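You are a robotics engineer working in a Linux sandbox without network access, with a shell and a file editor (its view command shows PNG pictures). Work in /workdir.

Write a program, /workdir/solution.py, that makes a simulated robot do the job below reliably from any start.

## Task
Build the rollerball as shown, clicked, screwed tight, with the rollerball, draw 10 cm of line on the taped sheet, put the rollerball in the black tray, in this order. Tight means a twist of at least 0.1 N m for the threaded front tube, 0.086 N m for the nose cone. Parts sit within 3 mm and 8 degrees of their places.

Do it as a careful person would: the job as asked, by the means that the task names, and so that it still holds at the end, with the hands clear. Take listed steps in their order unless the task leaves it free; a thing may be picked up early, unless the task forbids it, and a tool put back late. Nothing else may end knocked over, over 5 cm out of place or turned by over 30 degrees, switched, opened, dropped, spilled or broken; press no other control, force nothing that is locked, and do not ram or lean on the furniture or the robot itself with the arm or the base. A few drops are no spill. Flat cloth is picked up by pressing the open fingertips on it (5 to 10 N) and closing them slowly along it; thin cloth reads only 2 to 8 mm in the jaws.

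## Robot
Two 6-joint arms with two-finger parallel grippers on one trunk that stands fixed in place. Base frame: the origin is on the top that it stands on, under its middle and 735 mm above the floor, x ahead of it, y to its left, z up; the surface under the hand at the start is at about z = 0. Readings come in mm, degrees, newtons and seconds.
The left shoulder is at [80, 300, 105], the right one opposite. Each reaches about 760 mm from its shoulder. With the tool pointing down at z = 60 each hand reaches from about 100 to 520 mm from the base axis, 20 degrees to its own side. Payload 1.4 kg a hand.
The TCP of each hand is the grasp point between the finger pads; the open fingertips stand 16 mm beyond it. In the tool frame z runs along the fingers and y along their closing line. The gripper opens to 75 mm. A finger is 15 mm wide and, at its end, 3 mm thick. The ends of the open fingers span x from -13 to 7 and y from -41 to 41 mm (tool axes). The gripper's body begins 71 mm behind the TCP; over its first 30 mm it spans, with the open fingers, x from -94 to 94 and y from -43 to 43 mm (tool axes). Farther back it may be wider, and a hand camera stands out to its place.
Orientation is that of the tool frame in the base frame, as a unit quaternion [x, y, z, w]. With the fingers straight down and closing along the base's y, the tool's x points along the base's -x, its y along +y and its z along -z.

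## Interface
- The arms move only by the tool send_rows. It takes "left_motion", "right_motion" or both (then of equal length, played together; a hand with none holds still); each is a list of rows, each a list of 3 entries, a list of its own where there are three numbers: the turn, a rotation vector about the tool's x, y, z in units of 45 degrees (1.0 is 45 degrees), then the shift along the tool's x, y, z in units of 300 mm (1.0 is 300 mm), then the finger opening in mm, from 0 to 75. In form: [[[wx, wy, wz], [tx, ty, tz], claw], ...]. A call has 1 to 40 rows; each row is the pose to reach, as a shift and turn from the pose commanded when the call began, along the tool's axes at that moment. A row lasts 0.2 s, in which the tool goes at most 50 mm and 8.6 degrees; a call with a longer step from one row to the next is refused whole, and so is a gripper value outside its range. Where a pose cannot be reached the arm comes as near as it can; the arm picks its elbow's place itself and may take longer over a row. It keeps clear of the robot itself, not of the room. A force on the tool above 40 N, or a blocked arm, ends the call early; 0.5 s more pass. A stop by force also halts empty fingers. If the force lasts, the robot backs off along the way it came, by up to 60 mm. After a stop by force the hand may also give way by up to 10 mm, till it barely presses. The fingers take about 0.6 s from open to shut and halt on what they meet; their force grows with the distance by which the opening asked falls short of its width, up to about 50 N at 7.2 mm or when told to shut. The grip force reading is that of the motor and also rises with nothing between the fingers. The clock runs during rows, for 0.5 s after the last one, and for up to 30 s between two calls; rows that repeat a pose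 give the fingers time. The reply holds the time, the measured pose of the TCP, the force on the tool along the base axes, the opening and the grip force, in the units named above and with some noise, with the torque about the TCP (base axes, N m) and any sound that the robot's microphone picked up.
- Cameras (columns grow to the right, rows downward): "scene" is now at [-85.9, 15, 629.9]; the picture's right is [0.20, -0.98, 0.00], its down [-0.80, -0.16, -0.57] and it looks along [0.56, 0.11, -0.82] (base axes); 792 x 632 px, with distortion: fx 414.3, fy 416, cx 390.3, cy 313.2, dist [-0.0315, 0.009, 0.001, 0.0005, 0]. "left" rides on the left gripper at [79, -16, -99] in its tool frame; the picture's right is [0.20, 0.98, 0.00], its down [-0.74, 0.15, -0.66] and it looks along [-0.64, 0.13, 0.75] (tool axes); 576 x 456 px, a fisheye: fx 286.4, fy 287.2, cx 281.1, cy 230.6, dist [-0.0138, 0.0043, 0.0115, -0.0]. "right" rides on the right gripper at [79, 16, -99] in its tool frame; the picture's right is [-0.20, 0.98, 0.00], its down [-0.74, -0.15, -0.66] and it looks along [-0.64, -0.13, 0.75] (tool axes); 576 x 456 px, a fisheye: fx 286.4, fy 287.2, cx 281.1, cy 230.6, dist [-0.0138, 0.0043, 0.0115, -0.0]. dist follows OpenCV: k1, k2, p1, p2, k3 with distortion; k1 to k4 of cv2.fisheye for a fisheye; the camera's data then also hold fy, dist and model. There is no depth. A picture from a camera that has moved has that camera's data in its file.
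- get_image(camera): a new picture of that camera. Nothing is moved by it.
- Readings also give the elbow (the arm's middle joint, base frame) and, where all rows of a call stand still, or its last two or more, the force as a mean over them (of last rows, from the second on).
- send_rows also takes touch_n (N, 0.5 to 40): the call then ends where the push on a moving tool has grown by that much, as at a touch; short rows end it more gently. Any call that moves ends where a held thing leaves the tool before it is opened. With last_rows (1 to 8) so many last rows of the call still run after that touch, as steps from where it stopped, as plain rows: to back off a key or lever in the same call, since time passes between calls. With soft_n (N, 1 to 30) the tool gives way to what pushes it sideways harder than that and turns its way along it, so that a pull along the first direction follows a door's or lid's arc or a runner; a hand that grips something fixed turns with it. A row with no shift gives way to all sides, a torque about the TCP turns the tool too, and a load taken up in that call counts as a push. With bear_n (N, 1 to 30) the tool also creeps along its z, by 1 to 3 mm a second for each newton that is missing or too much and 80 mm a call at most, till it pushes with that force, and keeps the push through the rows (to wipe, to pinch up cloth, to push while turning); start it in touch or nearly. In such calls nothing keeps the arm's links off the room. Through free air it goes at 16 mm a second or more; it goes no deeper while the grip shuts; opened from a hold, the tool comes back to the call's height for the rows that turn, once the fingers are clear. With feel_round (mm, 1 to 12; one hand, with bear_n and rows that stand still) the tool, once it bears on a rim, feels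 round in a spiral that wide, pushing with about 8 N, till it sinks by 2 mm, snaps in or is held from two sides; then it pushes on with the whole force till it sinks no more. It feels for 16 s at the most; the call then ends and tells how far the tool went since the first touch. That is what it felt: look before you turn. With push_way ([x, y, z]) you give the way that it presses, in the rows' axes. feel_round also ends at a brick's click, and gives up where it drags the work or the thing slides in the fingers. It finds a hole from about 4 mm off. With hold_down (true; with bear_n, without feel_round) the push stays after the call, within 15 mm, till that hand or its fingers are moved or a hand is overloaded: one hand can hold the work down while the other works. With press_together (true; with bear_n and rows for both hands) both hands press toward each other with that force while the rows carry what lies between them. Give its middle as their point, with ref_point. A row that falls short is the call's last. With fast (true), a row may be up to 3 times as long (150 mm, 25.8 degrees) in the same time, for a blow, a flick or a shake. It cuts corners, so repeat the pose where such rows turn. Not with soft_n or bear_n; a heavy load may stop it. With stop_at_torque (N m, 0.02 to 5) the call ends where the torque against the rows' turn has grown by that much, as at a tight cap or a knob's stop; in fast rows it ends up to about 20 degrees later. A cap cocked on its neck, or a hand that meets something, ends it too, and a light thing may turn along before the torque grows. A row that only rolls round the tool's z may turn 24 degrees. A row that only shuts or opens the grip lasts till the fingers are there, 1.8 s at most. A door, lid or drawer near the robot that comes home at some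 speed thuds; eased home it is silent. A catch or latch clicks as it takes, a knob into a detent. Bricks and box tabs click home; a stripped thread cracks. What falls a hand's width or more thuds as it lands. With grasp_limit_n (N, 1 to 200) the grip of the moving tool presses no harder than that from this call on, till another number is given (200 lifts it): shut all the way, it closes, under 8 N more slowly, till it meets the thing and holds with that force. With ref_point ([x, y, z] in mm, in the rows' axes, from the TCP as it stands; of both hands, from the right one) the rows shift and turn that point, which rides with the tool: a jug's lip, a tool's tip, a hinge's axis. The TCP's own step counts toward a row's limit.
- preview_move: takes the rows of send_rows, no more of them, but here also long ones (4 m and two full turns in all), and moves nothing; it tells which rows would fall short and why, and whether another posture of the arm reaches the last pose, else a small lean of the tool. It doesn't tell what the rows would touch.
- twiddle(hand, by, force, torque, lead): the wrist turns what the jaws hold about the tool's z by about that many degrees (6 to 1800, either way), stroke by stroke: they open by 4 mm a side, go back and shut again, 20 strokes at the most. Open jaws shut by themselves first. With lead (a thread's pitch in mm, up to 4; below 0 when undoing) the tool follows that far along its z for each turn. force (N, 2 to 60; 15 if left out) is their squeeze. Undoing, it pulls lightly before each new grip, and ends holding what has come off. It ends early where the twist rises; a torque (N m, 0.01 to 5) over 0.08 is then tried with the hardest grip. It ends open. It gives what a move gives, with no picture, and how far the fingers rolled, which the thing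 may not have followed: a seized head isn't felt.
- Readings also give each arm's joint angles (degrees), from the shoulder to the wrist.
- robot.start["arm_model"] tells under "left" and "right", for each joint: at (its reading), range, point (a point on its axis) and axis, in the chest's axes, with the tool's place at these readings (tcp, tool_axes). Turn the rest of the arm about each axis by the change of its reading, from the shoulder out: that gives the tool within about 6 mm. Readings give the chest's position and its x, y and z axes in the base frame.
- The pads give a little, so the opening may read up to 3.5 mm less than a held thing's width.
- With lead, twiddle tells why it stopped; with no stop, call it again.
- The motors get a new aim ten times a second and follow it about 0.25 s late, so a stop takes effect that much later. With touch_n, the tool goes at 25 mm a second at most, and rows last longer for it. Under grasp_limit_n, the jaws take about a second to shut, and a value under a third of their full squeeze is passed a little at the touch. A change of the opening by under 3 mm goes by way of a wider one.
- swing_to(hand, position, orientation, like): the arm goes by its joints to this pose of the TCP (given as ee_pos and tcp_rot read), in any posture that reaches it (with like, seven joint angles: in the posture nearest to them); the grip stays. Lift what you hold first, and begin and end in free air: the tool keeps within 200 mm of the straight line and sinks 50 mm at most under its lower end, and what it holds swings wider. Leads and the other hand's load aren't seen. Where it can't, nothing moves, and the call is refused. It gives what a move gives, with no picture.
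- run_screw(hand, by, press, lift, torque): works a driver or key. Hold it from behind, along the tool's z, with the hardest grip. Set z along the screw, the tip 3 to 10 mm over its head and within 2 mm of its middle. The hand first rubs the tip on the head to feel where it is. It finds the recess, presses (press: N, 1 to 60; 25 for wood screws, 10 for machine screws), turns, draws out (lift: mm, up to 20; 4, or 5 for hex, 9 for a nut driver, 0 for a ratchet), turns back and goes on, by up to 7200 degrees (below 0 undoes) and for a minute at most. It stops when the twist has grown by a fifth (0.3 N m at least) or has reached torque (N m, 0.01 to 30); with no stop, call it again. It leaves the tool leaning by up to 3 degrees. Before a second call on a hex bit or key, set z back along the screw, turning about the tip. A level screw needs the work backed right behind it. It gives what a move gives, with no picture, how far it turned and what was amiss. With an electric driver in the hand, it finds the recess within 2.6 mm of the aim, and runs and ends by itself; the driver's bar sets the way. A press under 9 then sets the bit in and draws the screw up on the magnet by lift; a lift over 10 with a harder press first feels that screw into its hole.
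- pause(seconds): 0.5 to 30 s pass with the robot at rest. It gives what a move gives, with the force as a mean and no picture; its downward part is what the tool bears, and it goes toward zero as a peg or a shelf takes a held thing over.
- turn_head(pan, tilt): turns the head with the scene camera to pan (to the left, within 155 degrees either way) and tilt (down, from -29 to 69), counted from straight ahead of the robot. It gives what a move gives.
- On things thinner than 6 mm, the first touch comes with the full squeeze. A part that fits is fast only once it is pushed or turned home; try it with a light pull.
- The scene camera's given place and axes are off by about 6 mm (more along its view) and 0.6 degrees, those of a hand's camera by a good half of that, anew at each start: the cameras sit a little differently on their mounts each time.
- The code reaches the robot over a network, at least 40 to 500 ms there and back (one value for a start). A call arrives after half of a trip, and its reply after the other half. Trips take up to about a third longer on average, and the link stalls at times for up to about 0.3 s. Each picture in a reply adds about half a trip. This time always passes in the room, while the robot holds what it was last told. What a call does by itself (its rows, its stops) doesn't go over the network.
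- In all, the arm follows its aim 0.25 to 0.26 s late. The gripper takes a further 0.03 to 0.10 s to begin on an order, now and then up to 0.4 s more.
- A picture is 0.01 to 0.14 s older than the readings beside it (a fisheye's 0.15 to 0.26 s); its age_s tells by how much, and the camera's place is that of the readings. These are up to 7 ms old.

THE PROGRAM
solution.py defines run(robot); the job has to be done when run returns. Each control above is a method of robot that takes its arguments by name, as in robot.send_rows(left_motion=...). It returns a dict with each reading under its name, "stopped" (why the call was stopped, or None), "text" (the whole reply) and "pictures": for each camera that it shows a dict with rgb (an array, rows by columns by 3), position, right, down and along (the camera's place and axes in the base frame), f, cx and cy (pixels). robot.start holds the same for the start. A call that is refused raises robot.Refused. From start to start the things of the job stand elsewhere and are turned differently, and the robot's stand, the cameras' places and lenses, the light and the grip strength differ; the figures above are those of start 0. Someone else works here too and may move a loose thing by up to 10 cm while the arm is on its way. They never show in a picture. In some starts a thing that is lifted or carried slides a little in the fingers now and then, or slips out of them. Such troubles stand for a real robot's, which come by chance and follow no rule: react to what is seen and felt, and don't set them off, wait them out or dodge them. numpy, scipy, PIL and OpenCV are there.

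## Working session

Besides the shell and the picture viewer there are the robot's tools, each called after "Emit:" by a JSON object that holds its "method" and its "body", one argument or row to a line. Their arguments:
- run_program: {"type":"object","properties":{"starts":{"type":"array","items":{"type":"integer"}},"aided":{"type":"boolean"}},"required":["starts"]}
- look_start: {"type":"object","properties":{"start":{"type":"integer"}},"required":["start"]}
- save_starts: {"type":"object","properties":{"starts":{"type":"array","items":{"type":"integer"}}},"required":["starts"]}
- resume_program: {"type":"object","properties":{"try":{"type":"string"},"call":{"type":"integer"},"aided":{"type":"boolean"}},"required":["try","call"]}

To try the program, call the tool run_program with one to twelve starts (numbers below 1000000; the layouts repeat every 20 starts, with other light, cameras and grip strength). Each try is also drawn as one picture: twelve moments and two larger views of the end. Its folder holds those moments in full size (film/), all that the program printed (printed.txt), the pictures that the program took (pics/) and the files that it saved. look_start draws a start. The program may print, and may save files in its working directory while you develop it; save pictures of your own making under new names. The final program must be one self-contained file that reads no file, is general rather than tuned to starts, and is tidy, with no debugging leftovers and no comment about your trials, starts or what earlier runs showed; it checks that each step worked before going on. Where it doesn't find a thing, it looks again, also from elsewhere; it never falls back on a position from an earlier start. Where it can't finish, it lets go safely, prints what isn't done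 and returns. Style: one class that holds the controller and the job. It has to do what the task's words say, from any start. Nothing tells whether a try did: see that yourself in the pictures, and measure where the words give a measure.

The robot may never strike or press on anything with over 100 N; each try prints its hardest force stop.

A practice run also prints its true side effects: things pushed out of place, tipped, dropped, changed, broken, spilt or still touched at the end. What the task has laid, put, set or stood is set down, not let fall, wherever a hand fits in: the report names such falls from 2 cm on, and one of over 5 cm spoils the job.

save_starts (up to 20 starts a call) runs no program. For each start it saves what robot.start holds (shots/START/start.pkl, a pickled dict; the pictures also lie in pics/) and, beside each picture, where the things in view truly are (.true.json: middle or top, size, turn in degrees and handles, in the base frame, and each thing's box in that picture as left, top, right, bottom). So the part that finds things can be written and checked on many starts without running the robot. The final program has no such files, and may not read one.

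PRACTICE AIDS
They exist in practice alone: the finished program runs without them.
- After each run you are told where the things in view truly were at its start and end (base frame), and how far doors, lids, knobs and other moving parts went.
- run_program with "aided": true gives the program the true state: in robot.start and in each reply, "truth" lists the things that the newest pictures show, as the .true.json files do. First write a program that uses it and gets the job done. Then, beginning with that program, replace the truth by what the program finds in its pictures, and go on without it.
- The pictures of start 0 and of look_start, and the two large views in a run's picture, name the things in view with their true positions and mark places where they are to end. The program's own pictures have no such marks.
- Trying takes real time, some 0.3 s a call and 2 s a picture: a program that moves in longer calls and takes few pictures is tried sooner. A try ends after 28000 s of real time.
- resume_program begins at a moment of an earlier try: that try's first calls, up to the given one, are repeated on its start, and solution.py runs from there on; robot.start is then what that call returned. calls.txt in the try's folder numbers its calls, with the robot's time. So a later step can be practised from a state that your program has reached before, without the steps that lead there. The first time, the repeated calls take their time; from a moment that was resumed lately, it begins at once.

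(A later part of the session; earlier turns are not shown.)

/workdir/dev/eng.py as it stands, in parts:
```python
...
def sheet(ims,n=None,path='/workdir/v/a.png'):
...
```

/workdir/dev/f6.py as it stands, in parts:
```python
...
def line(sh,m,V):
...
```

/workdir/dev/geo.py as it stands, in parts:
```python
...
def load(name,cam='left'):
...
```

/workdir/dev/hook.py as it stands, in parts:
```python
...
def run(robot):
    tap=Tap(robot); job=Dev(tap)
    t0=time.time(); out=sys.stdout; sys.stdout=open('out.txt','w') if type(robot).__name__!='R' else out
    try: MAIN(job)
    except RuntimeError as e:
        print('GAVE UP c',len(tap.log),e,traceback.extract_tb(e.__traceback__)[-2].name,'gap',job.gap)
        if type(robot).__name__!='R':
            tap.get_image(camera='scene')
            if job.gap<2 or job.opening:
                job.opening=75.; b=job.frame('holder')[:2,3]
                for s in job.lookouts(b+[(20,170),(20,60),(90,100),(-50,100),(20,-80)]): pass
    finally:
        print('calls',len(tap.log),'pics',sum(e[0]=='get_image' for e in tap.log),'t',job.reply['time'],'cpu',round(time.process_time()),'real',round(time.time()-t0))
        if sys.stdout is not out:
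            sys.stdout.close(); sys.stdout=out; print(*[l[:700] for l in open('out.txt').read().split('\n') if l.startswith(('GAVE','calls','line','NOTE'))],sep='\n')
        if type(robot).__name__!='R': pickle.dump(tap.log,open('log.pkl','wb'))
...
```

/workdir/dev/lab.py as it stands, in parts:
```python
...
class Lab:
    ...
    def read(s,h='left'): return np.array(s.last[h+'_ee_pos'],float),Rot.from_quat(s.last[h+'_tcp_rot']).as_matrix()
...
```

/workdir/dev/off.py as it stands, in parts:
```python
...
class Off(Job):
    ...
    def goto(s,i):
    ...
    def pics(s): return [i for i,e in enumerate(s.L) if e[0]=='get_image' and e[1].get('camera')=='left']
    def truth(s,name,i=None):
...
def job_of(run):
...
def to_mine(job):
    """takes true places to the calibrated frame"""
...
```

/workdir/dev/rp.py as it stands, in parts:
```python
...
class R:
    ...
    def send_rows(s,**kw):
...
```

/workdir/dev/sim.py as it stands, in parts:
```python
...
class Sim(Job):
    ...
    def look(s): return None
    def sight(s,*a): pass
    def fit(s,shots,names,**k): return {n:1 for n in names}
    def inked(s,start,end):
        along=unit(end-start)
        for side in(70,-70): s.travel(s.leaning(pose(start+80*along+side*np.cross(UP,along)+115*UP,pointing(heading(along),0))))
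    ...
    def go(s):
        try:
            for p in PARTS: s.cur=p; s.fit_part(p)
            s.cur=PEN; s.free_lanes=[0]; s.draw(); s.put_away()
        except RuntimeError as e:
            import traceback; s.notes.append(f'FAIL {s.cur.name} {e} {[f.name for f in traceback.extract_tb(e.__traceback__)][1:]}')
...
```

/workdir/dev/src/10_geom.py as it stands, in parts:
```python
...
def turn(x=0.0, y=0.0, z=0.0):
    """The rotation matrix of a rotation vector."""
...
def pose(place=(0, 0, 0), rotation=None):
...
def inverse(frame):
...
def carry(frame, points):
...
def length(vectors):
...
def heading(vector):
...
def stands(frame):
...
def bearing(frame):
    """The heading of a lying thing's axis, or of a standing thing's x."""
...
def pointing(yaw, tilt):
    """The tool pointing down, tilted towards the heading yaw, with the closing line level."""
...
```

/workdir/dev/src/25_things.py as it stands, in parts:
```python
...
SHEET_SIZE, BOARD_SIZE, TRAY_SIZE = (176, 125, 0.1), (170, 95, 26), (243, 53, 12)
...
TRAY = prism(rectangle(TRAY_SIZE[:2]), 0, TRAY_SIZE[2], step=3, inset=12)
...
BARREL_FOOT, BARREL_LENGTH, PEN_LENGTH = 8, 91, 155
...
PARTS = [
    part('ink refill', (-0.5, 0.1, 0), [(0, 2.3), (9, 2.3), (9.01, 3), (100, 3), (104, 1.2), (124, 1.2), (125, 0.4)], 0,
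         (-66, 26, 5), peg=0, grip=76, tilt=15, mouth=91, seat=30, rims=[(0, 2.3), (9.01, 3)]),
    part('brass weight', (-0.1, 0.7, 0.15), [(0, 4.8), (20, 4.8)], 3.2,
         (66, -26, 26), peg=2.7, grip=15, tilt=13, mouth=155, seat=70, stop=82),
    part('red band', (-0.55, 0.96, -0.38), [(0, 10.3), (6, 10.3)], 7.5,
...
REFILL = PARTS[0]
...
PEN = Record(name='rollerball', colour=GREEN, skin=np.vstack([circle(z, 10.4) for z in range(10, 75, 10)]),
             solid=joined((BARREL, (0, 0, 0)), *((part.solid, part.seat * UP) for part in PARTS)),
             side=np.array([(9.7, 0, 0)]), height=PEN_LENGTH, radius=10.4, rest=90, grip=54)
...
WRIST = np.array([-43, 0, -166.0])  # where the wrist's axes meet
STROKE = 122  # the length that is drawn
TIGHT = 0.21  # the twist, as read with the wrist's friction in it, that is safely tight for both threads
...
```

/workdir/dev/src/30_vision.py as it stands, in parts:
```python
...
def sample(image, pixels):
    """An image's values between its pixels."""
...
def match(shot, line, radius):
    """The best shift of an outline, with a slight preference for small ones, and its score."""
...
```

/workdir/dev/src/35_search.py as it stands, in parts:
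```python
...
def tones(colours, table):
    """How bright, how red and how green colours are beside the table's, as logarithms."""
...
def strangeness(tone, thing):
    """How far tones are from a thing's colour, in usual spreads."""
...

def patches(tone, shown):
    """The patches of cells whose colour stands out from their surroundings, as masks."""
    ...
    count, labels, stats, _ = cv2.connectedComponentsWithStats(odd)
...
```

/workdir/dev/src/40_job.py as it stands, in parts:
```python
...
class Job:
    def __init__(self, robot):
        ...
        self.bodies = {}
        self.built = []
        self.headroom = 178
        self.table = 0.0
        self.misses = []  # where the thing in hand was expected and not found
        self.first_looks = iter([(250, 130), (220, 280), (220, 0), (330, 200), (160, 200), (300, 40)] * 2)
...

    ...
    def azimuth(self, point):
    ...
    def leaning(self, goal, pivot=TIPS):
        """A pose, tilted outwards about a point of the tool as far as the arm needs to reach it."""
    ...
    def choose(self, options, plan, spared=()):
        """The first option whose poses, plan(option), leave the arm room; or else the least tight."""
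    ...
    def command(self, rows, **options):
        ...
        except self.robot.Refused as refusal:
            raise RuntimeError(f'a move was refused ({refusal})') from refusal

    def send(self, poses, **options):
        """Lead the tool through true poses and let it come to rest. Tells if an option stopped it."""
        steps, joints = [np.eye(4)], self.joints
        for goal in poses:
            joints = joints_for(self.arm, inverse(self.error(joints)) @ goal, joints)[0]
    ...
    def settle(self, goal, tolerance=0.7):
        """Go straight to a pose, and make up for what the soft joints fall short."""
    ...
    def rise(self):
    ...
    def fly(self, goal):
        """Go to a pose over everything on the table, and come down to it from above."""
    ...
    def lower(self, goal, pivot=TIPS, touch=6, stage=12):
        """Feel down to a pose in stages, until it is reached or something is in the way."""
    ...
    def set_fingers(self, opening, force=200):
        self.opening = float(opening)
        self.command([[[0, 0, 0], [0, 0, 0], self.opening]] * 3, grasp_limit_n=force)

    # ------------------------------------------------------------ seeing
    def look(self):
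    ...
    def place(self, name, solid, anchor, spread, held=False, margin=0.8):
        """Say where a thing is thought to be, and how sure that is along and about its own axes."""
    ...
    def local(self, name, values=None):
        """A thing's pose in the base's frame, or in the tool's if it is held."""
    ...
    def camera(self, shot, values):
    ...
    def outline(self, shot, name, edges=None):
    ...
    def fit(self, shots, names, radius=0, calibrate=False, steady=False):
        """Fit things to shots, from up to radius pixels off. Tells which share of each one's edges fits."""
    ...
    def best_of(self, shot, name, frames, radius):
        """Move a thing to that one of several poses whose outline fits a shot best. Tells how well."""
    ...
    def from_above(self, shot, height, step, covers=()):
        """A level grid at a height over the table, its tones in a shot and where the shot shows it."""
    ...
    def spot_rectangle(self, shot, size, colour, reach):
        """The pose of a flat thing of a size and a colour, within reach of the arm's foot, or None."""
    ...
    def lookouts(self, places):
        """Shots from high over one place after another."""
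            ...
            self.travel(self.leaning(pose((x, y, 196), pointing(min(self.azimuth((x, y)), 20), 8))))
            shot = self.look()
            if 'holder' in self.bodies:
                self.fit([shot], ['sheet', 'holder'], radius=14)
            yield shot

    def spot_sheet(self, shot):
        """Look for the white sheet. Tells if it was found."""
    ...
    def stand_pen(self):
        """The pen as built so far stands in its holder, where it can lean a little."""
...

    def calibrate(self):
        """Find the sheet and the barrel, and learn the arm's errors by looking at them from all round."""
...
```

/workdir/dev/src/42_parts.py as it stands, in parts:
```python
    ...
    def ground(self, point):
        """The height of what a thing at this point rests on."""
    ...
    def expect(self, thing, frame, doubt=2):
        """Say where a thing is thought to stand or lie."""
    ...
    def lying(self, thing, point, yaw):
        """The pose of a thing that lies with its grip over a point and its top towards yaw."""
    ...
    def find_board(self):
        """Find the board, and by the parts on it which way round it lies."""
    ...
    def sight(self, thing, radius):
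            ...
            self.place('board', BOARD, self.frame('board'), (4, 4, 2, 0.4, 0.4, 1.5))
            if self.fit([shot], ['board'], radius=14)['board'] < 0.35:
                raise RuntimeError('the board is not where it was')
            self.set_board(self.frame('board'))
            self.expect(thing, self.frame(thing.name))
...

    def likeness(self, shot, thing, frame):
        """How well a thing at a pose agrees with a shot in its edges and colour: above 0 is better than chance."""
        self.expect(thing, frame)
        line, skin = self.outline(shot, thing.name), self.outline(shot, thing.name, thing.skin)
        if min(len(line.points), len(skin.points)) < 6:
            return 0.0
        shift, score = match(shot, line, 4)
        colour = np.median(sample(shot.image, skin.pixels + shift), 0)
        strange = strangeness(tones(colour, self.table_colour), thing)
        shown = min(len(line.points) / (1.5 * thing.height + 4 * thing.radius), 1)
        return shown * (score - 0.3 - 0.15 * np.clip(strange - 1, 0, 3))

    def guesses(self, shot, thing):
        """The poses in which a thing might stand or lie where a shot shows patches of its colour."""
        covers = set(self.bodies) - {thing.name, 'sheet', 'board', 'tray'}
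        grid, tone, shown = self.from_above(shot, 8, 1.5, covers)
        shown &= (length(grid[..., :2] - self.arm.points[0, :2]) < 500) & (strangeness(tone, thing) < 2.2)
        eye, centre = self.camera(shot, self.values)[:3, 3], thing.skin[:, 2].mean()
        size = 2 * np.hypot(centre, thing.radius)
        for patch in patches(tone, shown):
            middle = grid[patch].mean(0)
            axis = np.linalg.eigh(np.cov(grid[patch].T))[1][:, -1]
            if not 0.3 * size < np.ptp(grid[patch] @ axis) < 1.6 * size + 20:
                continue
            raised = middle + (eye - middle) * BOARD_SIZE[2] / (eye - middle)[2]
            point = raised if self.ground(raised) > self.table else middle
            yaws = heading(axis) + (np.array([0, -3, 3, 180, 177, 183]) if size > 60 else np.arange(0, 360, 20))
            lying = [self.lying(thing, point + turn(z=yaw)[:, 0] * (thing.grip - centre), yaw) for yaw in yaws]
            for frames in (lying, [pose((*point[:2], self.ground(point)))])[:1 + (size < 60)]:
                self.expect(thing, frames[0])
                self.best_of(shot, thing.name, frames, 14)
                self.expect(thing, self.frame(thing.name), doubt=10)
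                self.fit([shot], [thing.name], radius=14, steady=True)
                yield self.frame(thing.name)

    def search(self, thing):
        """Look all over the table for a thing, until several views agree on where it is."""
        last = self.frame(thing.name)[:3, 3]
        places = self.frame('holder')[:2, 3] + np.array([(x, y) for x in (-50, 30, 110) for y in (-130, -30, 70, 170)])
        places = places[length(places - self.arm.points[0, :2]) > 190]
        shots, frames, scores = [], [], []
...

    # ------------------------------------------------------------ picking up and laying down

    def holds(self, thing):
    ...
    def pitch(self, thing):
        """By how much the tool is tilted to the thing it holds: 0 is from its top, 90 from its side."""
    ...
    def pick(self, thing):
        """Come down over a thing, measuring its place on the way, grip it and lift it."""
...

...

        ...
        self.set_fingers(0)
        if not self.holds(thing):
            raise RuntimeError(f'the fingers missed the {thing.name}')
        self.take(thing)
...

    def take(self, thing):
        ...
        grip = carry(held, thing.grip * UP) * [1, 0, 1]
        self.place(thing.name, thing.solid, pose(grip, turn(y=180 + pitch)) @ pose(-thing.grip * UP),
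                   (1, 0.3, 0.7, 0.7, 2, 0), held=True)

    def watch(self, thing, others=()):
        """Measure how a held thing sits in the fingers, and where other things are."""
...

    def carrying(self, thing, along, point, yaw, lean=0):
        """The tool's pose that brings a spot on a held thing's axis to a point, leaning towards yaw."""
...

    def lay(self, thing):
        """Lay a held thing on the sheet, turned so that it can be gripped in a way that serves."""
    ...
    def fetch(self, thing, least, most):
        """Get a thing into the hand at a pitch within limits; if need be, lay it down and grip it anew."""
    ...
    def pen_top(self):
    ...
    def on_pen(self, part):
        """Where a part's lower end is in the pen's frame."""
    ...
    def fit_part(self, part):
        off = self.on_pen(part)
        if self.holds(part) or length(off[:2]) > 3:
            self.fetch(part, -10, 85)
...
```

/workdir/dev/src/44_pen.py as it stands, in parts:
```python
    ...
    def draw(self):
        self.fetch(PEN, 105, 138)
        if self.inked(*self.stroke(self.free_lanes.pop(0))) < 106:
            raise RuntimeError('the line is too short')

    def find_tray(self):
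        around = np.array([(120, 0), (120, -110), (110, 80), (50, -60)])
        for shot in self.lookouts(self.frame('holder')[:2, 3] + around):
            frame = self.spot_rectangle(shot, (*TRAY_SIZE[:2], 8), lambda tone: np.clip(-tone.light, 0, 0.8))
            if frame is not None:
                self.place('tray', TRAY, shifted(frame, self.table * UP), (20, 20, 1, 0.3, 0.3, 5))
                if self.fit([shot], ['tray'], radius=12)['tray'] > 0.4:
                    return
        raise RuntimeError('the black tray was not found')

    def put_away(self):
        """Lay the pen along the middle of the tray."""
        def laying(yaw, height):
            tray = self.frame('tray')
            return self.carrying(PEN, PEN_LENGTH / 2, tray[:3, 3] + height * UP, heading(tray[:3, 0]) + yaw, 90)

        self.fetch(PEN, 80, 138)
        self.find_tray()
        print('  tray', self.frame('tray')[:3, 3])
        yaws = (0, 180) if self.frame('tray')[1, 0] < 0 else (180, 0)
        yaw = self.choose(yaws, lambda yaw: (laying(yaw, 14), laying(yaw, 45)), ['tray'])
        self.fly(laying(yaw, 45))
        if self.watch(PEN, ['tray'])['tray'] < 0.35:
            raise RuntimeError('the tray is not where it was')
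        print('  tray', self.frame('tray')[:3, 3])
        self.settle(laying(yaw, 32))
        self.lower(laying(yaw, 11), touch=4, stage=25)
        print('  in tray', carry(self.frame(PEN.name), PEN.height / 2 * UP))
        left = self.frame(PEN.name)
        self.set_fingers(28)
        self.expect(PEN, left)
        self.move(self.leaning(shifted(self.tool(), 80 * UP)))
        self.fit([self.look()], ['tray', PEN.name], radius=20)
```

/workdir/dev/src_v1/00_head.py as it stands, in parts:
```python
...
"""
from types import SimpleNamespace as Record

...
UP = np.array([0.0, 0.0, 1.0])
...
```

```bash
cd /workdir/dev; python3 - <<'EOF'
p='src/42_parts.py'; s=open(p).read()
s=s.replace("return shown * (score - 0.3 - 0.15 * np.clip(strange - 1, 0, 3))","self.dbg=(round(score,2),round(clutter(shot, line.pixels + shift),2),round(strange,1),round(shown,1))\n        return shown * (score - 0.1 - 1.5 * clutter(shot, line.pixels + shift) - 0.15 * np.clip(strange - 1, 0, 3))")
open(p,'w').write(s)
p='src/35_search.py'; s=open(p).read()
s=s.replace('''def patches(''','''def clutter(shot, pixels):
    """How full of edges a shot is just around some pixels (0 to 1)."""
    hull = cv2.convexHull(np.round(pixels).astype(np.int32) + 80)
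    ring = np.zeros(shot.maps.shape[1:], np.uint8)
    cv2.polylines(ring, [hull], True, 1, 22)
    cv2.polylines(ring, [hull], True, 0, 8)
    cv2.fillConvexPoly(ring, hull, 0)
    return shot.maps[:, ring > 0].max(0).mean()


def patches(''')
open(p,'w').write(s)
EOF
cat > t10.py <<'EOF'
from off import *
import off,time
for s,thing,key,nb in eval(sys.argv[1]):
    job=job_of(f'029_start{s}'); P=job.pics(); job.i=P[9]; job.find_board(); M=to_mine(job); t0=time.time()
    for p in PARTS[:nb]: del job.bodies[p.name]
    job.built=PARTS[:nb]; job.stand_pen(); job.i=P[-1]; t=job.truth(key); c=carry(M,t['centre']); print(s,key,c,t['tilt'],t['yaw'])
    for i in P[-5:]:
        shot=job.goto(i); job.fit([shot],['sheet','holder'],radius=14); R=[]
        for f in list(job.guesses(shot,thing)):
            job.dbg=None; l=job.likeness(shot,thing,f); R.append((round(l,2),round(length(carry(f,thing.height/2*UP)-c)),'S' if stands(f) else round(bearing(f)),job.dbg))
        R.sort(key=lambda r:-r[0]); print('  ',len(R),*[r for r in R if r[1]<15][:2],'X',*[r for r in R if r[1]>=15][:2])
EOF
(python3 t10.py "[(113,PARTS[6],'cone',0),(118,PARTS[5],'white',5)]" > /tmp/o1 2>&1 & python3 t10.py "[(116,PARTS[6],'cone',6)]" > /tmp/o2 2>&1; wait); cat /tmp/o1 /tmp/o2 | sed 's/array//g; s/np.float..//g; s/[(),]//g'
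```

```text
113 cone [264.35 235.58   8.19] 106 -47.0
   14 0.04 13 'S' 0.5 0.24 0.9 1 X 0.14 15 -128 0.47 0.15 0.9 1 0.08 109 -161 0.47 0.18 1.1 1
   28 0.03 2 -126 0.46 0.22 0.7 1 0.02 8 'S' 0.5 0.25 0.7 1 X 0.15 140 41 0.55 0.16 1.4 1 0.0 172 -89 None
   32 0.05 3 -129 0.4 0.17 0.9 1 -0.15 6 'S' 0.35 0.27 1.0 1.0 X 0.19 131 'S' 0.48 0.13 0.6 1 0.15 139 44 0.52 0.13 1.5 1
   34 0.16 7 -133 0.47 0.14 0.8 1 -0.01 9 'S' 0.34 0.17 0.7 1 X 0.04 174 -3 0.85 0.4 1.1 0.3 0.0 193 -30 None
   20 X 0.01 351 -113 0.48 0.24 0.7 1 -0.03 467 5 0.34 0.18 0.7 1
118 white [313.48 399.31  29.72] 0 -88.0
   24 0.41 3 'S' 0.83 0.22 0.4 1 0.19 4 -150 0.65 0.24 0.1 1 X 0.05 57 -116 0.33 0.12 1.0 1 0.0 43 -97 0.37 0.17 1.1 1
   32 0.41 3 'S' 0.82 0.21 0.3 1 0.28 4 -127 0.73 0.23 0.2 1 X 0.19 268 -86 0.66 0.25 0.6 1 0.04 274 101 0.71 0.38 0.4 1
   20 0.44 3 'S' 0.83 0.19 0.5 1 0.2 4 -115 0.66 0.24 0.4 1 X 0.02 59 'S' 0.44 0.14 1.7 1 0.02 40 -90 0.37 0.17 0.8 1
   40 0.31 4 'S' 0.72 0.21 0.4 1 0.27 4 17 0.7 0.21 0.5 1 X 0.13 300 -100 0.68 0.24 1.5 1 0.03 59 'S' 0.48 0.18 1.6 1
   18 X 0.19 275 89 0.49 0.14 0.4 1 0.08 274 'S' 0.4 0.08 1.0 0.4
116 cone [317.71 236.08  38.9 ] 0 55.0
   30 0.03 12 154 0.38 0.17 0.6 1.0 0.03 4 'S' 0.43 0.2 0.7 1 X -0.07 211 37 0.42 0.14 2.2 1 -0.08 199 125 0.47 0.19 2.1 1
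   20 -0.13 11 144 0.3 0.21 1.2 1 -0.13 4 'S' 0.38 0.23 1.4 1 X -0.1 199 61 0.54 0.36 1.9 0.4 -0.11 228 -78 0.41 0.23 1.5 1
   18 0.1 4 'S' 0.58 0.25 0.3 1.0 -0.04 13 67 0.35 0.2 0.4 1 X -0.09 34 'S' 0.31 0.18 1.2 1.0 -0.18 228 -170 0.42 0.28 1.5 1
   24 -0.06 4 'S' 0.35 0.21 1.0 1 -0.17 11 9 0.28 0.21 1.3 1 X -0.05 83 75 0.39 0.2 1.2 1 -0.09 115 -35 0.34 0.21 1.1 1
   24 0.19 4 'S' 0.46 0.12 1.0 1 -0.04 8 -73 0.34 0.19 0.9 0.9 X 0.02 60 14 0.52 0.25 0.8 0.3 -0.02 488 -1 0.33 0.17 0.7 1
```

```bash
cd /workdir/dev; cat > t11.py <<'EOF'
from off import *
ims=[]
for s,nb in ((113,6),(116,6)):
    thing=PARTS[6]; job=job_of(f'029_start{s}'); P=job.pics(); job.i=P[9]; job.find_board(); M=to_mine(job)
    for p in PARTS[:nb]: del job.bodies[p.name]
    job.built=PARTS[:nb]; job.stand_pen(); job.i=P[-1]; t=job.truth('cone'); c=carry(M,t['centre'])
    row=[];row2=[]
    for i in P[-6:-1]:
        shot=job.goto(i); job.fit([shot],['sheet','holder'],radius=14)
        f=pose((*c[:2],job.ground(c))) if s==116 else job.lying(thing,c+turn(z=-130)[:,0]*-8,-130)
        job.expect(thing,f,10); job.fit([shot],[thing.name],radius=14,steady=True); o=job.outline(shot,thing.name).pixels
        if not len(o): continue
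        w=26 if i!=P[-6] else 52; k=6 if w==26 else 3
        row.append(draw(shot,[],o.mean(0),w,k)); row2.append(draw(shot,[(o,(0,0,255))],o.mean(0),w,k))
    while len(row)<5: row.append(row[0]*0); row2.append(row[0]*0)
    ims+=row+row2
sheet(ims,5)
EOF
python3 t11.py
```

```text
(no output)
```

View /workdir/v/a.png

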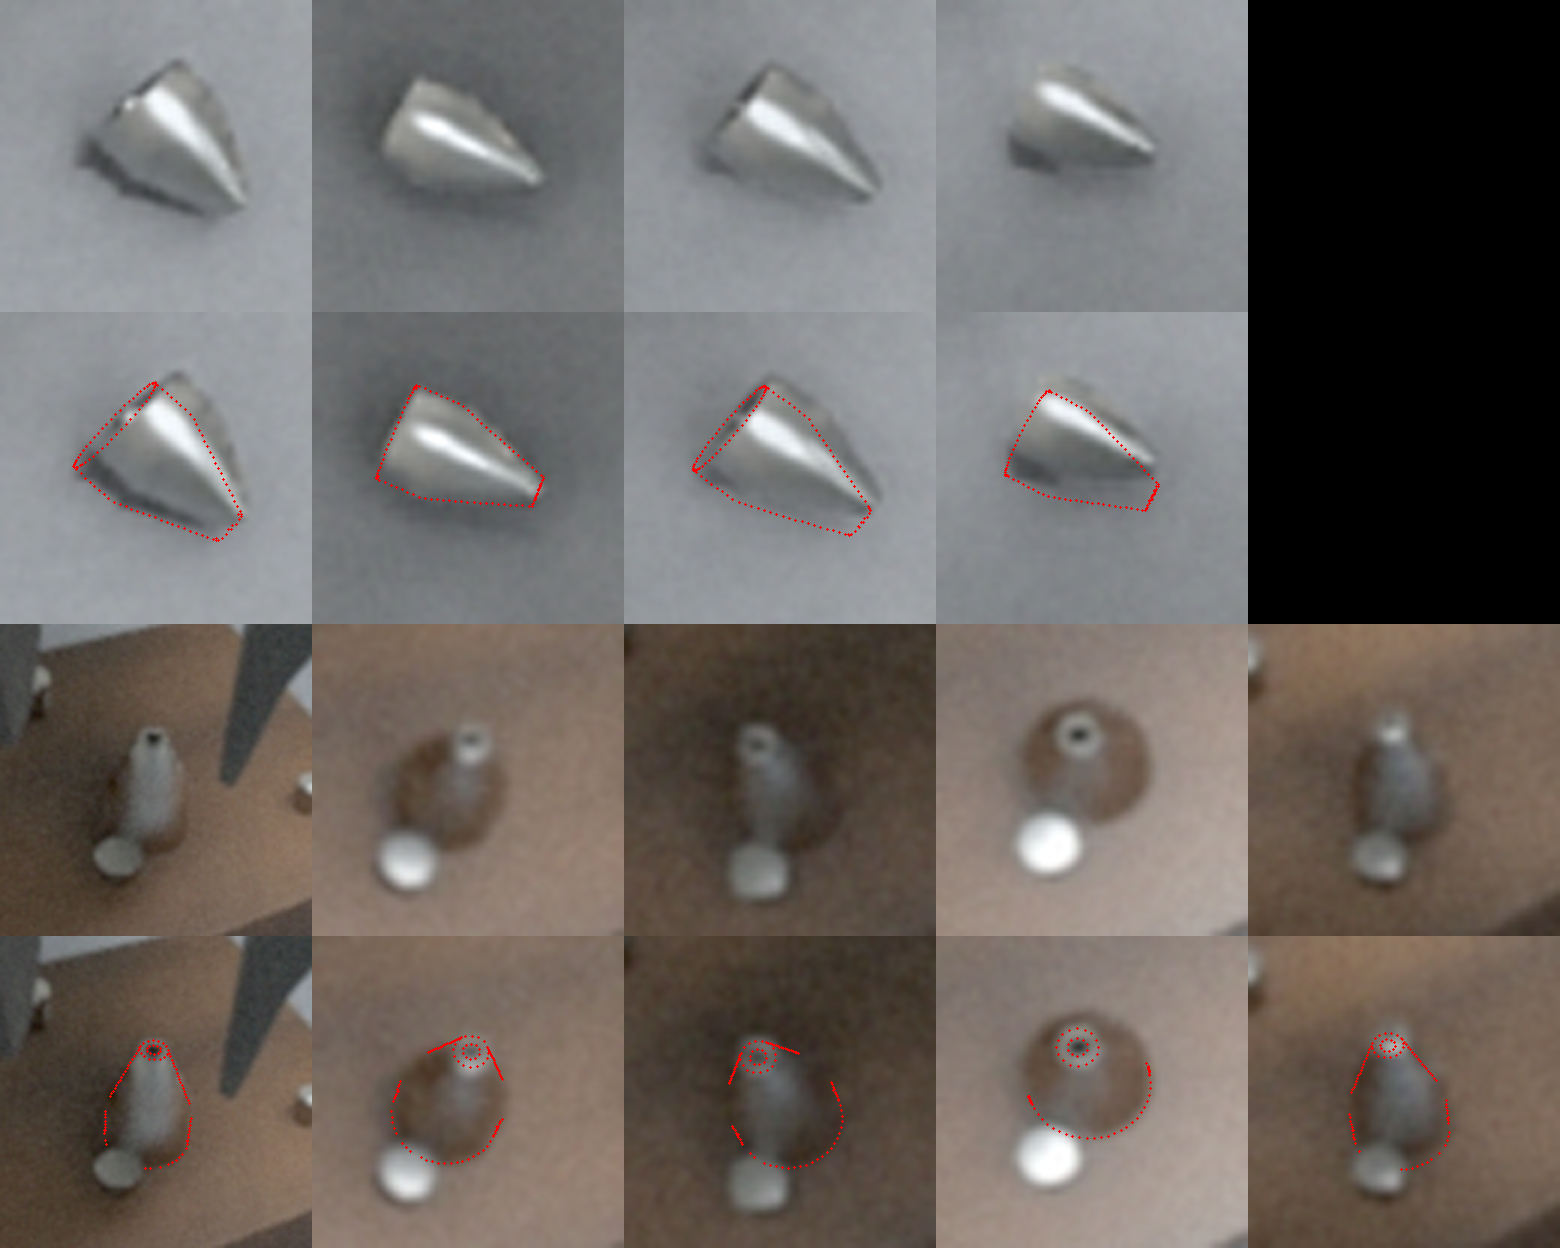

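```bash
cd /workdir/dev; cp -r src src_v2; python3 - <<'EOF'
p='src/42_parts.py'; s=open(p).read()
a=s.index("    def likeness(self"); b=s.index("    # ------------------------------------------------------------ picking up")
new='''    def likeness(self, shot, thing, frame):
        """How well a thing at a pose agrees with a shot in its edges and colour: above 0 is better than chance."""
        self.expect(thing, frame)
        line, skin = self.outline(shot, thing.name), self.outline(shot, thing.name, thing.skin)
        if min(len(line.points), len(skin.points)) < 6:
            return 0.0
        shift, score = match(shot, line, 6)
        colour = np.median(sample(shot.image, skin.pixels + shift), 0)
        strange = strangeness(tones(colour, self.table_colour), thing)
        shown = min(len(line.points) / (1.5 * thing.height + 4 * thing.radius), 1)
        self.dbg = np.array([score, clutter(shot, line.pixels + shift), strange, shown])
        return shown * (score - 0.1 - clutter(shot, line.pixels + shift) - 0.15 * np.clip(strange - 1, 0, 3))

    def guesses(self, shot, thing, around, reach):
        """The poses in which a thing might stand or lie where a shot shows patches of its colour."""
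        covers = set(self.bodies) - {thing.name, 'sheet', 'board', 'tray'}
        grid, tone, shown = self.from_above(shot, 8, 1.5, covers)
        eye, centre = self.camera(shot, self.values)[:3, 3], thing.skin[:, 2].mean()
        size, found = 2 * np.hypot(centre, thing.radius), []
        for patch in patches(tone, shown & (strangeness(tone, thing) < 2.2)):
            middle = grid[patch].mean(0)
            axis = np.linalg.eigh(np.cov(grid[patch].T))[1][:, -1]
            raised = middle + (eye - middle) * BOARD_SIZE[2] / (eye - middle)[2]
            point = raised if self.ground(raised) > self.table else middle
            if length((point - around)[:2]) > reach or not 0.3 * size < np.ptp(grid[patch] @ axis) < 1.6 * size + 20:
                continue
            yaws = heading(axis) + (np.array([0, -3, 3, 180, 177, 183]) if size > 60 else np.arange(0, 360, 20))
            lying = [self.lying(thing, point + turn(z=yaw)[:, 0] * (thing.grip - centre), yaw) for yaw in yaws]
            for frames in (lying, [pose((*point[:2], self.ground(point)))])[:1 + int(size < 60)]:
                radius = int(4000 / length(point - eye))
                self.expect(thing, frames[0])
                self.best_of(shot, thing.name, frames, radius)
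                self.expect(thing, self.frame(thing.name), doubt=10)
                self.fit([shot], [thing.name], radius=radius, steady=True)
                found.append(self.frame(thing.name))
        return found

    def inspect(self, thing, spot, frames=()):
        """Look at a spot from two sides. Tells if a thing is there, in one of the poses given or in any."""
        shots, self.opening = [], 75.0
        for side in (-1, 1):
            views = [self.leaning(pose(spot + height * UP, pointing(self.azimuth(spot) + side * yaw, 0)))
                     for height in (60, 100, 140, 190) for yaw in (35, 20, 50, 5)]
            self.fly(self.choose(views, lambda view: [view], [thing.name]))
            shots.append(self.look())
            self.fit(shots[-1:], ['sheet', 'holder', 'board'], radius=14)
            self.from_above(shots[-1], 0, 3)
        frames = frames or [frame for shot in shots for frame in self.guesses(shot, thing, spot, 20 + thing.height / 4)]
        scores = [np.mean([self.likeness(shot, thing, frame) for shot in shots]) for frame in frames]
        for k in np.argsort(scores)[::-1][:3]: print('  inspect', thing.name[-5:], frames[k][:3, 3].round(), 'S' if stands(frames[k]) else round(bearing(frames[k])), round(scores[k], 2), [(self.likeness(shot, thing, frames[k]), self.dbg)[1] for shot in shots])
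        if max(scores, default=0) < 0.1:
            return False
        self.expect(thing, frames[np.argmax(scores)])
        self.fit(shots, [thing.name], radius=6)
        return True

    def perches(self, thing):
        """The poses in which the pen may rest in its holder, or a part on the pen."""
        if thing is PEN:
            return [self.frame('holder') @ pose(BARREL_FOOT * UP)]
        heights = [thing.seat + thing.turns] + [thing.mouth] * (thing.mouth < self.pen_top())
        return [self.frame(PEN.name) @ pose(height * UP) for height in heights]

    def search(self, thing):
        """Look all over the table for a thing, and check the likeliest spots from close by."""
        last, holder, centre = self.frame(thing.name), self.frame('holder')[:3, 3], thing.skin[:, 2].mean() * UP
        if length(last[:2, 3] - holder[:2]) < 30:
            perches = self.perches(thing)
            if self.inspect(thing, carry(perches[0], thing.height * UP), perches):
                return
        places = holder[:2] + np.array([(x, y) for x in (-50, 30, 110) for y in (-130, -30, 70, 170)])
        places = places[length(places - self.arm.points[0, :2]) > 190]
        places = places[np.argsort(length(places - last[:2, 3]))]
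        sightings = []
        for first in range(0, len(places), 4):
            for shot in self.lookouts(places[first:first + 4]):
                sightings.append([(carry(frame, centre), self.likeness(shot, thing, frame) + 0.1)
                                  for frame in self.guesses(shot, thing, self.arm.points[0], 500)])
            for _ in range(2):
                spots = [spot for seen in sightings for spot, _ in seen
                         if all(length(spot - miss) > 12 for miss in self.misses)]
                votes = [sum(max([0] + [weight for other, weight in seen if length(other - spot) < 12]) for seen in sightings)
                         * 200 / (200 + length(spot[:2] - last[:2, 3])) for spot in spots]
                print('  votes', [(spots[k].round(), round(votes[k], 2)) for k in np.argsort(votes)[::-1][:12:3]])
                if max(votes, default=0) < 0.1:
                    break
                if self.inspect(thing, spots[np.argmax(votes)]):
                    return
                self.misses.append(spots[np.argmax(votes)])
        self.expect(thing, last)
        raise RuntimeError(f'the {thing.name} was not found')

'''
s=s[:a]+new+s[b:]
s=s.replace('''        self.place(thing.name, thing.solid, pose(grip, turn(y=180 + pitch)) @ pose(-thing.grip * UP),
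                   (1, 0.3, 0.7, 0.7, 2, 0), held=True)
''','''        self.place(thing.name, thing.solid, pose(grip, turn(y=180 + pitch)) @ pose(-thing.grip * UP),
                   (1, 0.3, 0.7, 0.7, 2, 0), held=True)
        self.load = thing
''')
a=s.index("        if not self.holds(thing):\n            raise RuntimeError(f'the {thing.name} slipped"); b=s.index("    def carrying(")
s=s[:a]+'''        shot = self.look()
        shares = self.fit([shot], [*others, thing.name], radius=6)
        print('  held', thing.name[-5:], round(shares[thing.name], 2), round(match(shot, self.outline(shot, thing.name), 1)[1], 2), self.local(thing.name)[:3, 3].round(1), round(self.pitch(thing), 1), self.gap)
        return shot

'''+s[b:]
s=s.replace('''            if not self.holds(thing):
                self.pick(thing)''','''            if not self.load:
                self.pick(thing)''')
s=s.replace('''        off = self.on_pen(part)
        if self.holds(part) or length(off[:2]) > 3:''','''        """Put a part on the pen, unless it has fallen into its place, and screw it tight if it has a thread."""
        if self.load or part is REFILL or length(self.on_pen(part) - (part.seat + part.turns) * UP) > 6:''')
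open(p,'w').write(s)

p='src/40_job.py'; s=open(p).read()
s=s.replace('''        self.built = []
''','''        self.built = []
        self.load = None  # the thing that the hand carries
        self.free_lanes = [0, -25, 25, -45, 45]  # how far beside the sheet's middle lines may be drawn
''')
s=s.replace('''            raise RuntimeError(f'a move was refused ({refusal})') from refusal
''','''            raise RuntimeError(f'a move was refused ({refusal})') from refusal
        if self.load and self.gap < 1.5:
            thing, self.load = self.load, None
            self.expect(thing, self.frame(thing.name))
            raise RuntimeError(f'the {thing.name} slipped from the fingers')
''')
s=s.replace('''        self.opening = float(opening)
        self.command([[[0, 0, 0], [0, 0, 0], self.opening]] * 3, grasp_limit_n=force)
''','''        self.opening, self.load = float(opening), None
        for _ in range(2):
            self.command([[[0, 0, 0], [0, 0, 0], self.opening]] * 3, grasp_limit_n=force)
            if not self.reply['stopped']:
                break
''')
open(p,'w').write(s)

p='src/44_pen.py'; s=open(p).read()
a=s.index("    def find_tray(self)")
s=s[:a]+'''    def find_tray(self):
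        """Find the black tray. Gives the shot that shows it."""
        around = np.array([(120, 0), (120, -110), (110, 80), (50, -60), (50, 80)])
        for shot in self.lookouts(self.frame('holder')[:2, 3] + around):
            frame = self.spot_rectangle(shot, TRAY_SIZE, lambda tone: np.clip(-tone.light, 0, 0.8), 560)
            if frame is not None and self.align_tray(shot, frame, 4):
                return shot
        raise RuntimeError('the black tray was not found')

    def align_tray(self, shot, frame, doubt):
        """Fit the tray's long sides to a shot, up to so far beside a pose. Tells if they are there."""
        self.place('tray', TRAY, frame, (2, 2, 0.3, 0.1, 0.1, 1))
        frames = [frame @ pose((0, y, 0), turn(z=yaw)) for y in range(-doubt, doubt + 1, 2) for yaw in (-3, 0, 3)]
        score = self.best_of(shot, 'tray', frames, 3)
        self.fit([shot], ['tray'], radius=3, steady=True)
        print('  tray', self.frame('tray')[:3, 3], heading(self.frame('tray')[:3, 0]), score)
        return score > 0.45

    def in_tray(self):
        """Tells if the pen is thought to lie with both its ends in the tray."""
        ends = carry(inverse(self.frame('tray')) @ self.frame(PEN.name), np.outer((0, PEN_LENGTH), UP))
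        print('  ends', ends.ravel())
        return (np.abs(ends) < (TRAY_SIZE[0] / 2, TRAY_SIZE[1] / 2 - 2, 20)).all()

    def put_away(self):
        """Lay the pen along the middle of the tray, and see from above that it lies there."""
        def laying(yaw, height):
            tray = self.frame('tray')
            return self.carrying(PEN, PEN_LENGTH / 2, tray[:3, 3] + height * UP, heading(tray[:3, 0]) + yaw, 90)

        self.find_tray()
        if not self.load and self.in_tray():
            return
        self.fetch(PEN, 80, 138)
        yaws = (0, 180) if self.frame('tray')[1, 0] < 0 else (180, 0)
        yaw = self.choose(yaws, lambda yaw: (laying(yaw, 14), laying(yaw, 45)), ['tray'])
        self.fly(laying(yaw, 45))
        if not self.align_tray(self.watch(PEN), self.frame('tray'), 16):
            raise RuntimeError('the tray is not where it was')
        self.settle(laying(yaw, 32))
        self.lower(laying(yaw, 9), touch=4, stage=25)
        left = self.frame(PEN.name)
        print('  in tray', carry(left, PEN.height / 2 * UP))
        self.set_fingers(28)
        self.expect(PEN, self.lying(PEN, carry(left, PEN.grip * UP), heading(left[:3, 2])))
        self.rise()
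        self.opening = 75.0
        share = self.fit([self.find_tray()], [PEN.name], radius=14, steady=True)[PEN.name]
        print('  pen share', share)
        if share < 0.28 or not self.in_tray():
            raise RuntimeError('the pen does not show in the tray')

    # ------------------------------------------------------------ the whole job

    def recover(self, thing):
        """After a trouble, get the hand clear and find the thing again, unless it is still held."""
        if not self.load:
            self.set_fingers(max(self.gap, 2 * thing.radius + 14))
        self.rise()
        if not self.load:
            if thing is not PEN:
                self.find_board(thing)
            self.search(thing)

    def attempt(self, step, thing=None):
        """Do a step with a thing, and after a trouble try it again."""
        self.misses, self.caution = [], 0
        for tries in range(TRIES):
            try:
                if tries and thing:
                    self.recover(thing)
                return step()
            except RuntimeError as trouble:
                print(f'NOTE Trouble: {trouble}. c{len(self.robot.log)}')
        raise RuntimeError('a step failed again and again')

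    def run(self):
        self.attempt(self.calibrate)
        self.attempt(self.find_board)
        for part in PARTS:
            self.attempt(lambda: self.fit_part(part), part)
        self.attempt(self.draw, PEN)
        self.attempt(self.put_away, PEN)
'''
s=s.replace("self.free_lanes.pop(0)","self.free_lanes.pop(0)")
open(p,'w').write(s)
p='src/25_things.py'; s=open(p).read()
s=s.replace("STROKE = 122","TRIES = 5  # how often a step is tried\nSTROKE = 122")
open(p,'w').write(s)
EOF
cat src/49_run.py; sed -n '/def find_board/,/def sight/p' src/42_parts.py
```

```text
    def run(self):
        self.calibrate()
        self.find_board()
        for part in PARTS:
            self.fit_part(part)
        self.free_lanes = [0, -25, 25, -45, 45]
        self.draw()
        self.put_away()


def run(robot):
    Job(robot).run()
    def find_board(self):
        """Find the board, and by the parts on it which way round it lies."""
        around = np.array([(30, 170), (100, 170), (-40, 170), (60, 60), (-60, 60)])
        for shot in self.lookouts(self.frame('holder')[:2, 3] + around):
            frame = self.spot_rectangle(shot, BOARD_SIZE, lambda tone: np.clip(tone.warm, 0, 0.5), 480)
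            if frame is None:
                continue
            self.set_out(frame)
            self.place('board', BOARD, self.frame('board'), (20, 20, 2, 0.4, 0.4, 6))
            if self.fit([shot], ['board'], radius=14)['board'] < 0.4:
                continue
            ways, scores = [self.frame('board') @ pose(rotation=turn(z=yaw)) for yaw in (0, 180)], []
            names = ['pegs'] + [part.name for part in PARTS[len(self.built):]]
            for way in ways:
                self.set_out(way)
                scores.append(sum(match(shot, self.outline(shot, name), 3)[1] for name in names))
            self.set_out(ways[np.argmax(scores)])
            return
        raise RuntimeError('the board with the parts was not found')

    def sight(self, thing, radius):
```

```bash
cd /workdir/dev; python3 - <<'EOF'
p='src/44_pen.py'; s=open(p).read()
a=s.index("    # ------------------------------------------------------------ the whole job")
s=s[:a]; open(p,'w').write(s)
open('src/49_run.py','w').write('''    # ------------------------------------------------------------ the whole job

    def recover(self, thing):
        """After a trouble, get the hand clear and find the thing again, unless it is still held."""
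        if self.load:
            self.rise()
            return
        self.headroom = HEADROOM
        self.set_fingers(max(self.gap, 2 * thing.radius + 14))
        self.search(thing)

    def attempt(self, step, thing):
        """Do a step with a thing, and after a trouble try it again. Tells if it got done."""
        self.misses = []
        for tries in range(TRIES):
            self.caution = min(4 * tries, 12)
            try:
                if tries and thing:
                    self.recover(thing)
                step()
                return True
            except (RuntimeError, ValueError) as trouble:
                print(f'Trouble: {trouble}.')
        return False

    def withdraw(self):
        """Lay down what the hand holds, open it and lift it clear."""
        if self.load:
            self.attempt(lambda: self.load and self.lay(self.load), None)
        self.set_fingers(max(self.gap, 40))
        self.headroom = HEADROOM
        self.attempt(self.rise, None)

    def run(self):
        steps = [('finding the sheet and the barrel', self.calibrate, None), ('finding the parts', self.find_board, None),
                 *((f'fitting the {part.name}', partial(self.fit_part, part), part) for part in PARTS),
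                 ('drawing the line', self.draw, PEN), ('putting the rollerball in the tray', self.put_away, PEN)]
        while steps and self.attempt(*steps[0][1:]):
            steps.pop(0)
        self.withdraw()
        print('Not done: ' + ', '.join(step[0] for step in steps) + '.' if steps else 'The job is done.')


def run(robot):
    Job(robot).run()
''')
p='src/00_head.py'; s=open(p).read(); s=s.replace("from types import","from functools import partial\nfrom types import"); open(p,'w').write(s)
p='src/25_things.py'; s=open(p).read(); s=s.replace("TRIES = 5","HEADROOM = 178  # the height at which the hand passes over the standing pen\nTRIES = 5"); open(p,'w').write(s)
p='src/40_job.py'; s=open(p).read(); s=s.replace("self.headroom = 178","self.headroom = HEADROOM"); open(p,'w').write(s)
p='src/42_parts.py'; s=open(p).read()
s=s.replace('''['board'] < 0.35:
                raise RuntimeError''','''['board'] < 0.35:
                self.find_board()
                raise RuntimeError'''); open(p,'w').write(s)
s=open('hook.py').read()
a=s.index("    def calibrate(self):"); b=s.index("def run(robot):")
s=s[:a]+'''    def recover(self,thing):
        print('NOTE recover',thing.name,'c',len(self.robot.log)-1,'fit',self.nfit,'held' if self.load else '')
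        Job.recover(self,thing)
        t=self.robot.truth.get({'brass weight':'brass balance weight'}.get(thing.name,thing.name)); f=self.frame(thing.name)
        print('NOTE  ->',carry(f,thing.height/2*UP).round(),'S' if stands(f) else round(bearing(f)),t and (t['centre'],t['tilt'],t['yaw']))
'''+s[b:]
a=s.index("    except RuntimeError as e:"); b=s.index("    finally:")
s=s[:a]+'''    except Exception as e: print('GAVE UP c',len(tap.log),repr(e),[(f.name,f.lineno) for f in traceback.extract_tb(e.__traceback__)][-4:],'gap',job.gap)
'''+s[b:]
s=s.replace("('GAVE','calls','line','NOTE')","('GAVE','calls','line','NOTE','Trouble','Not done','The job')").replace("l[:700]","l[:200]")
open('hook.py','w').write(s)
EOF
cat > y8.py <<'EOF'
import random,inspect
def MAIN(job):
    rnd=random.Random(str(job.robot.start['left_ee_pos'])+str(job.robot.start['left_contact_force']))
    things=PARTS+[PEN]; plan={t.name:rnd.choice(['mid','mid','lift','over']) for t in rnd.sample(things,3)}
    print('NOTE plan',plan)
    send=job.send
    def drop():
        t=job.load; print('NOTE drop',t.name,plan.pop(t.name),job.frame(t.name)[:3,3].round())
        z=[[0,0,0],[0,0,0]]
        job.robot.send_rows(left_motion=[z+[2*t.radius+12]]*3); job.robot.send_rows(left_motion=[[[0,0,0],[0,0,-.01],2*t.radius+12]]*2); job.command([z+[0]]*3)
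    def send2(poses,**o):
        fn=[f.function for f in inspect.stack(0)]; w=plan.get(job.load.name) if job.load else None
        if w=='mid' and 'travel' in fn and len(poses)>2: send(poses[:len(poses)//2]); drop()
        r=send(poses,**o)
        if w=='lift' and 'pick' in fn: drop()
        if w=='over' and 'lower' in fn and ('put_on' in fn or 'stroke' in fn): drop()
        return r
    job.send=send2
    fp=job.fit_part
    def fit_part(part):
        if rnd.random()<.5 and not job.load and not job.caution:
            keep=job.frame(part.name); P=job.perches(part); print('  NEG',part.name,job.inspect(part,carry(P[0],part.height*UP),P)); job.expect(part,keep)
        fp(part)
        if rnd.random()<.5:
            job.built.pop(); job.stand_pen(); P=job.perches(part); job.expect(part,P[0]); P[0]=P[0]@pose(-part.turns*UP); print('  POS',part.name,job.inspect(part,carry(P[0],part.height*UP),P))
            del job.bodies[part.name]; job.built.append(part); job.stand_pen()
    job.fit_part=fit_part
    job.run()
EOF
python3 sim.py "[0,13]"; ./mk.sh y8.py; python3 -c "import ast;ast.parse(open('/workdir/solution.py').read())"
```

```text
Traceback (most recent call last):
  File "/workdir/dev/sim.py", line 53, in <module>
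    j=Sim(truth(n)); j.go(); print(n,*dict.fromkeys(j.notes),j.worst,flush=True)
                     ~~~~^^
  File "/workdir/dev/sim.py", line 47, in go
    for p in PARTS: s.cur=p; s.fit_part(p)
                             ~~~~~~~~~~^^^
  File "<string>", line 1290, in fit_part
  File "<string>", line 1222, in put_on
  File "<string>", line 1207, in aim
  File "<string>", line 1145, in watch
  File "<string>", line 764, in outline
AttributeError: 'NoneType' object has no attribute 'gap'
```

```bash
cd /workdir/dev; python3 - <<'EOF'
s=open('sim.py').read()
s=s.replace("    def sight(s,*a): pass\n","    def sight(s,*a): pass\n    def watch(s,*a): pass\n    def align_tray(s,*a): return True\n")
open('sim.py','w').write(s)
EOF
python3 sim.py "[0,13]"
```

```text
0 ight.pick#4t13 band.pick#1t10 {}
13 fill.pick#55t40 band.pick#15t5 cone.pick#3t0 cone.put_on#1 {}
```

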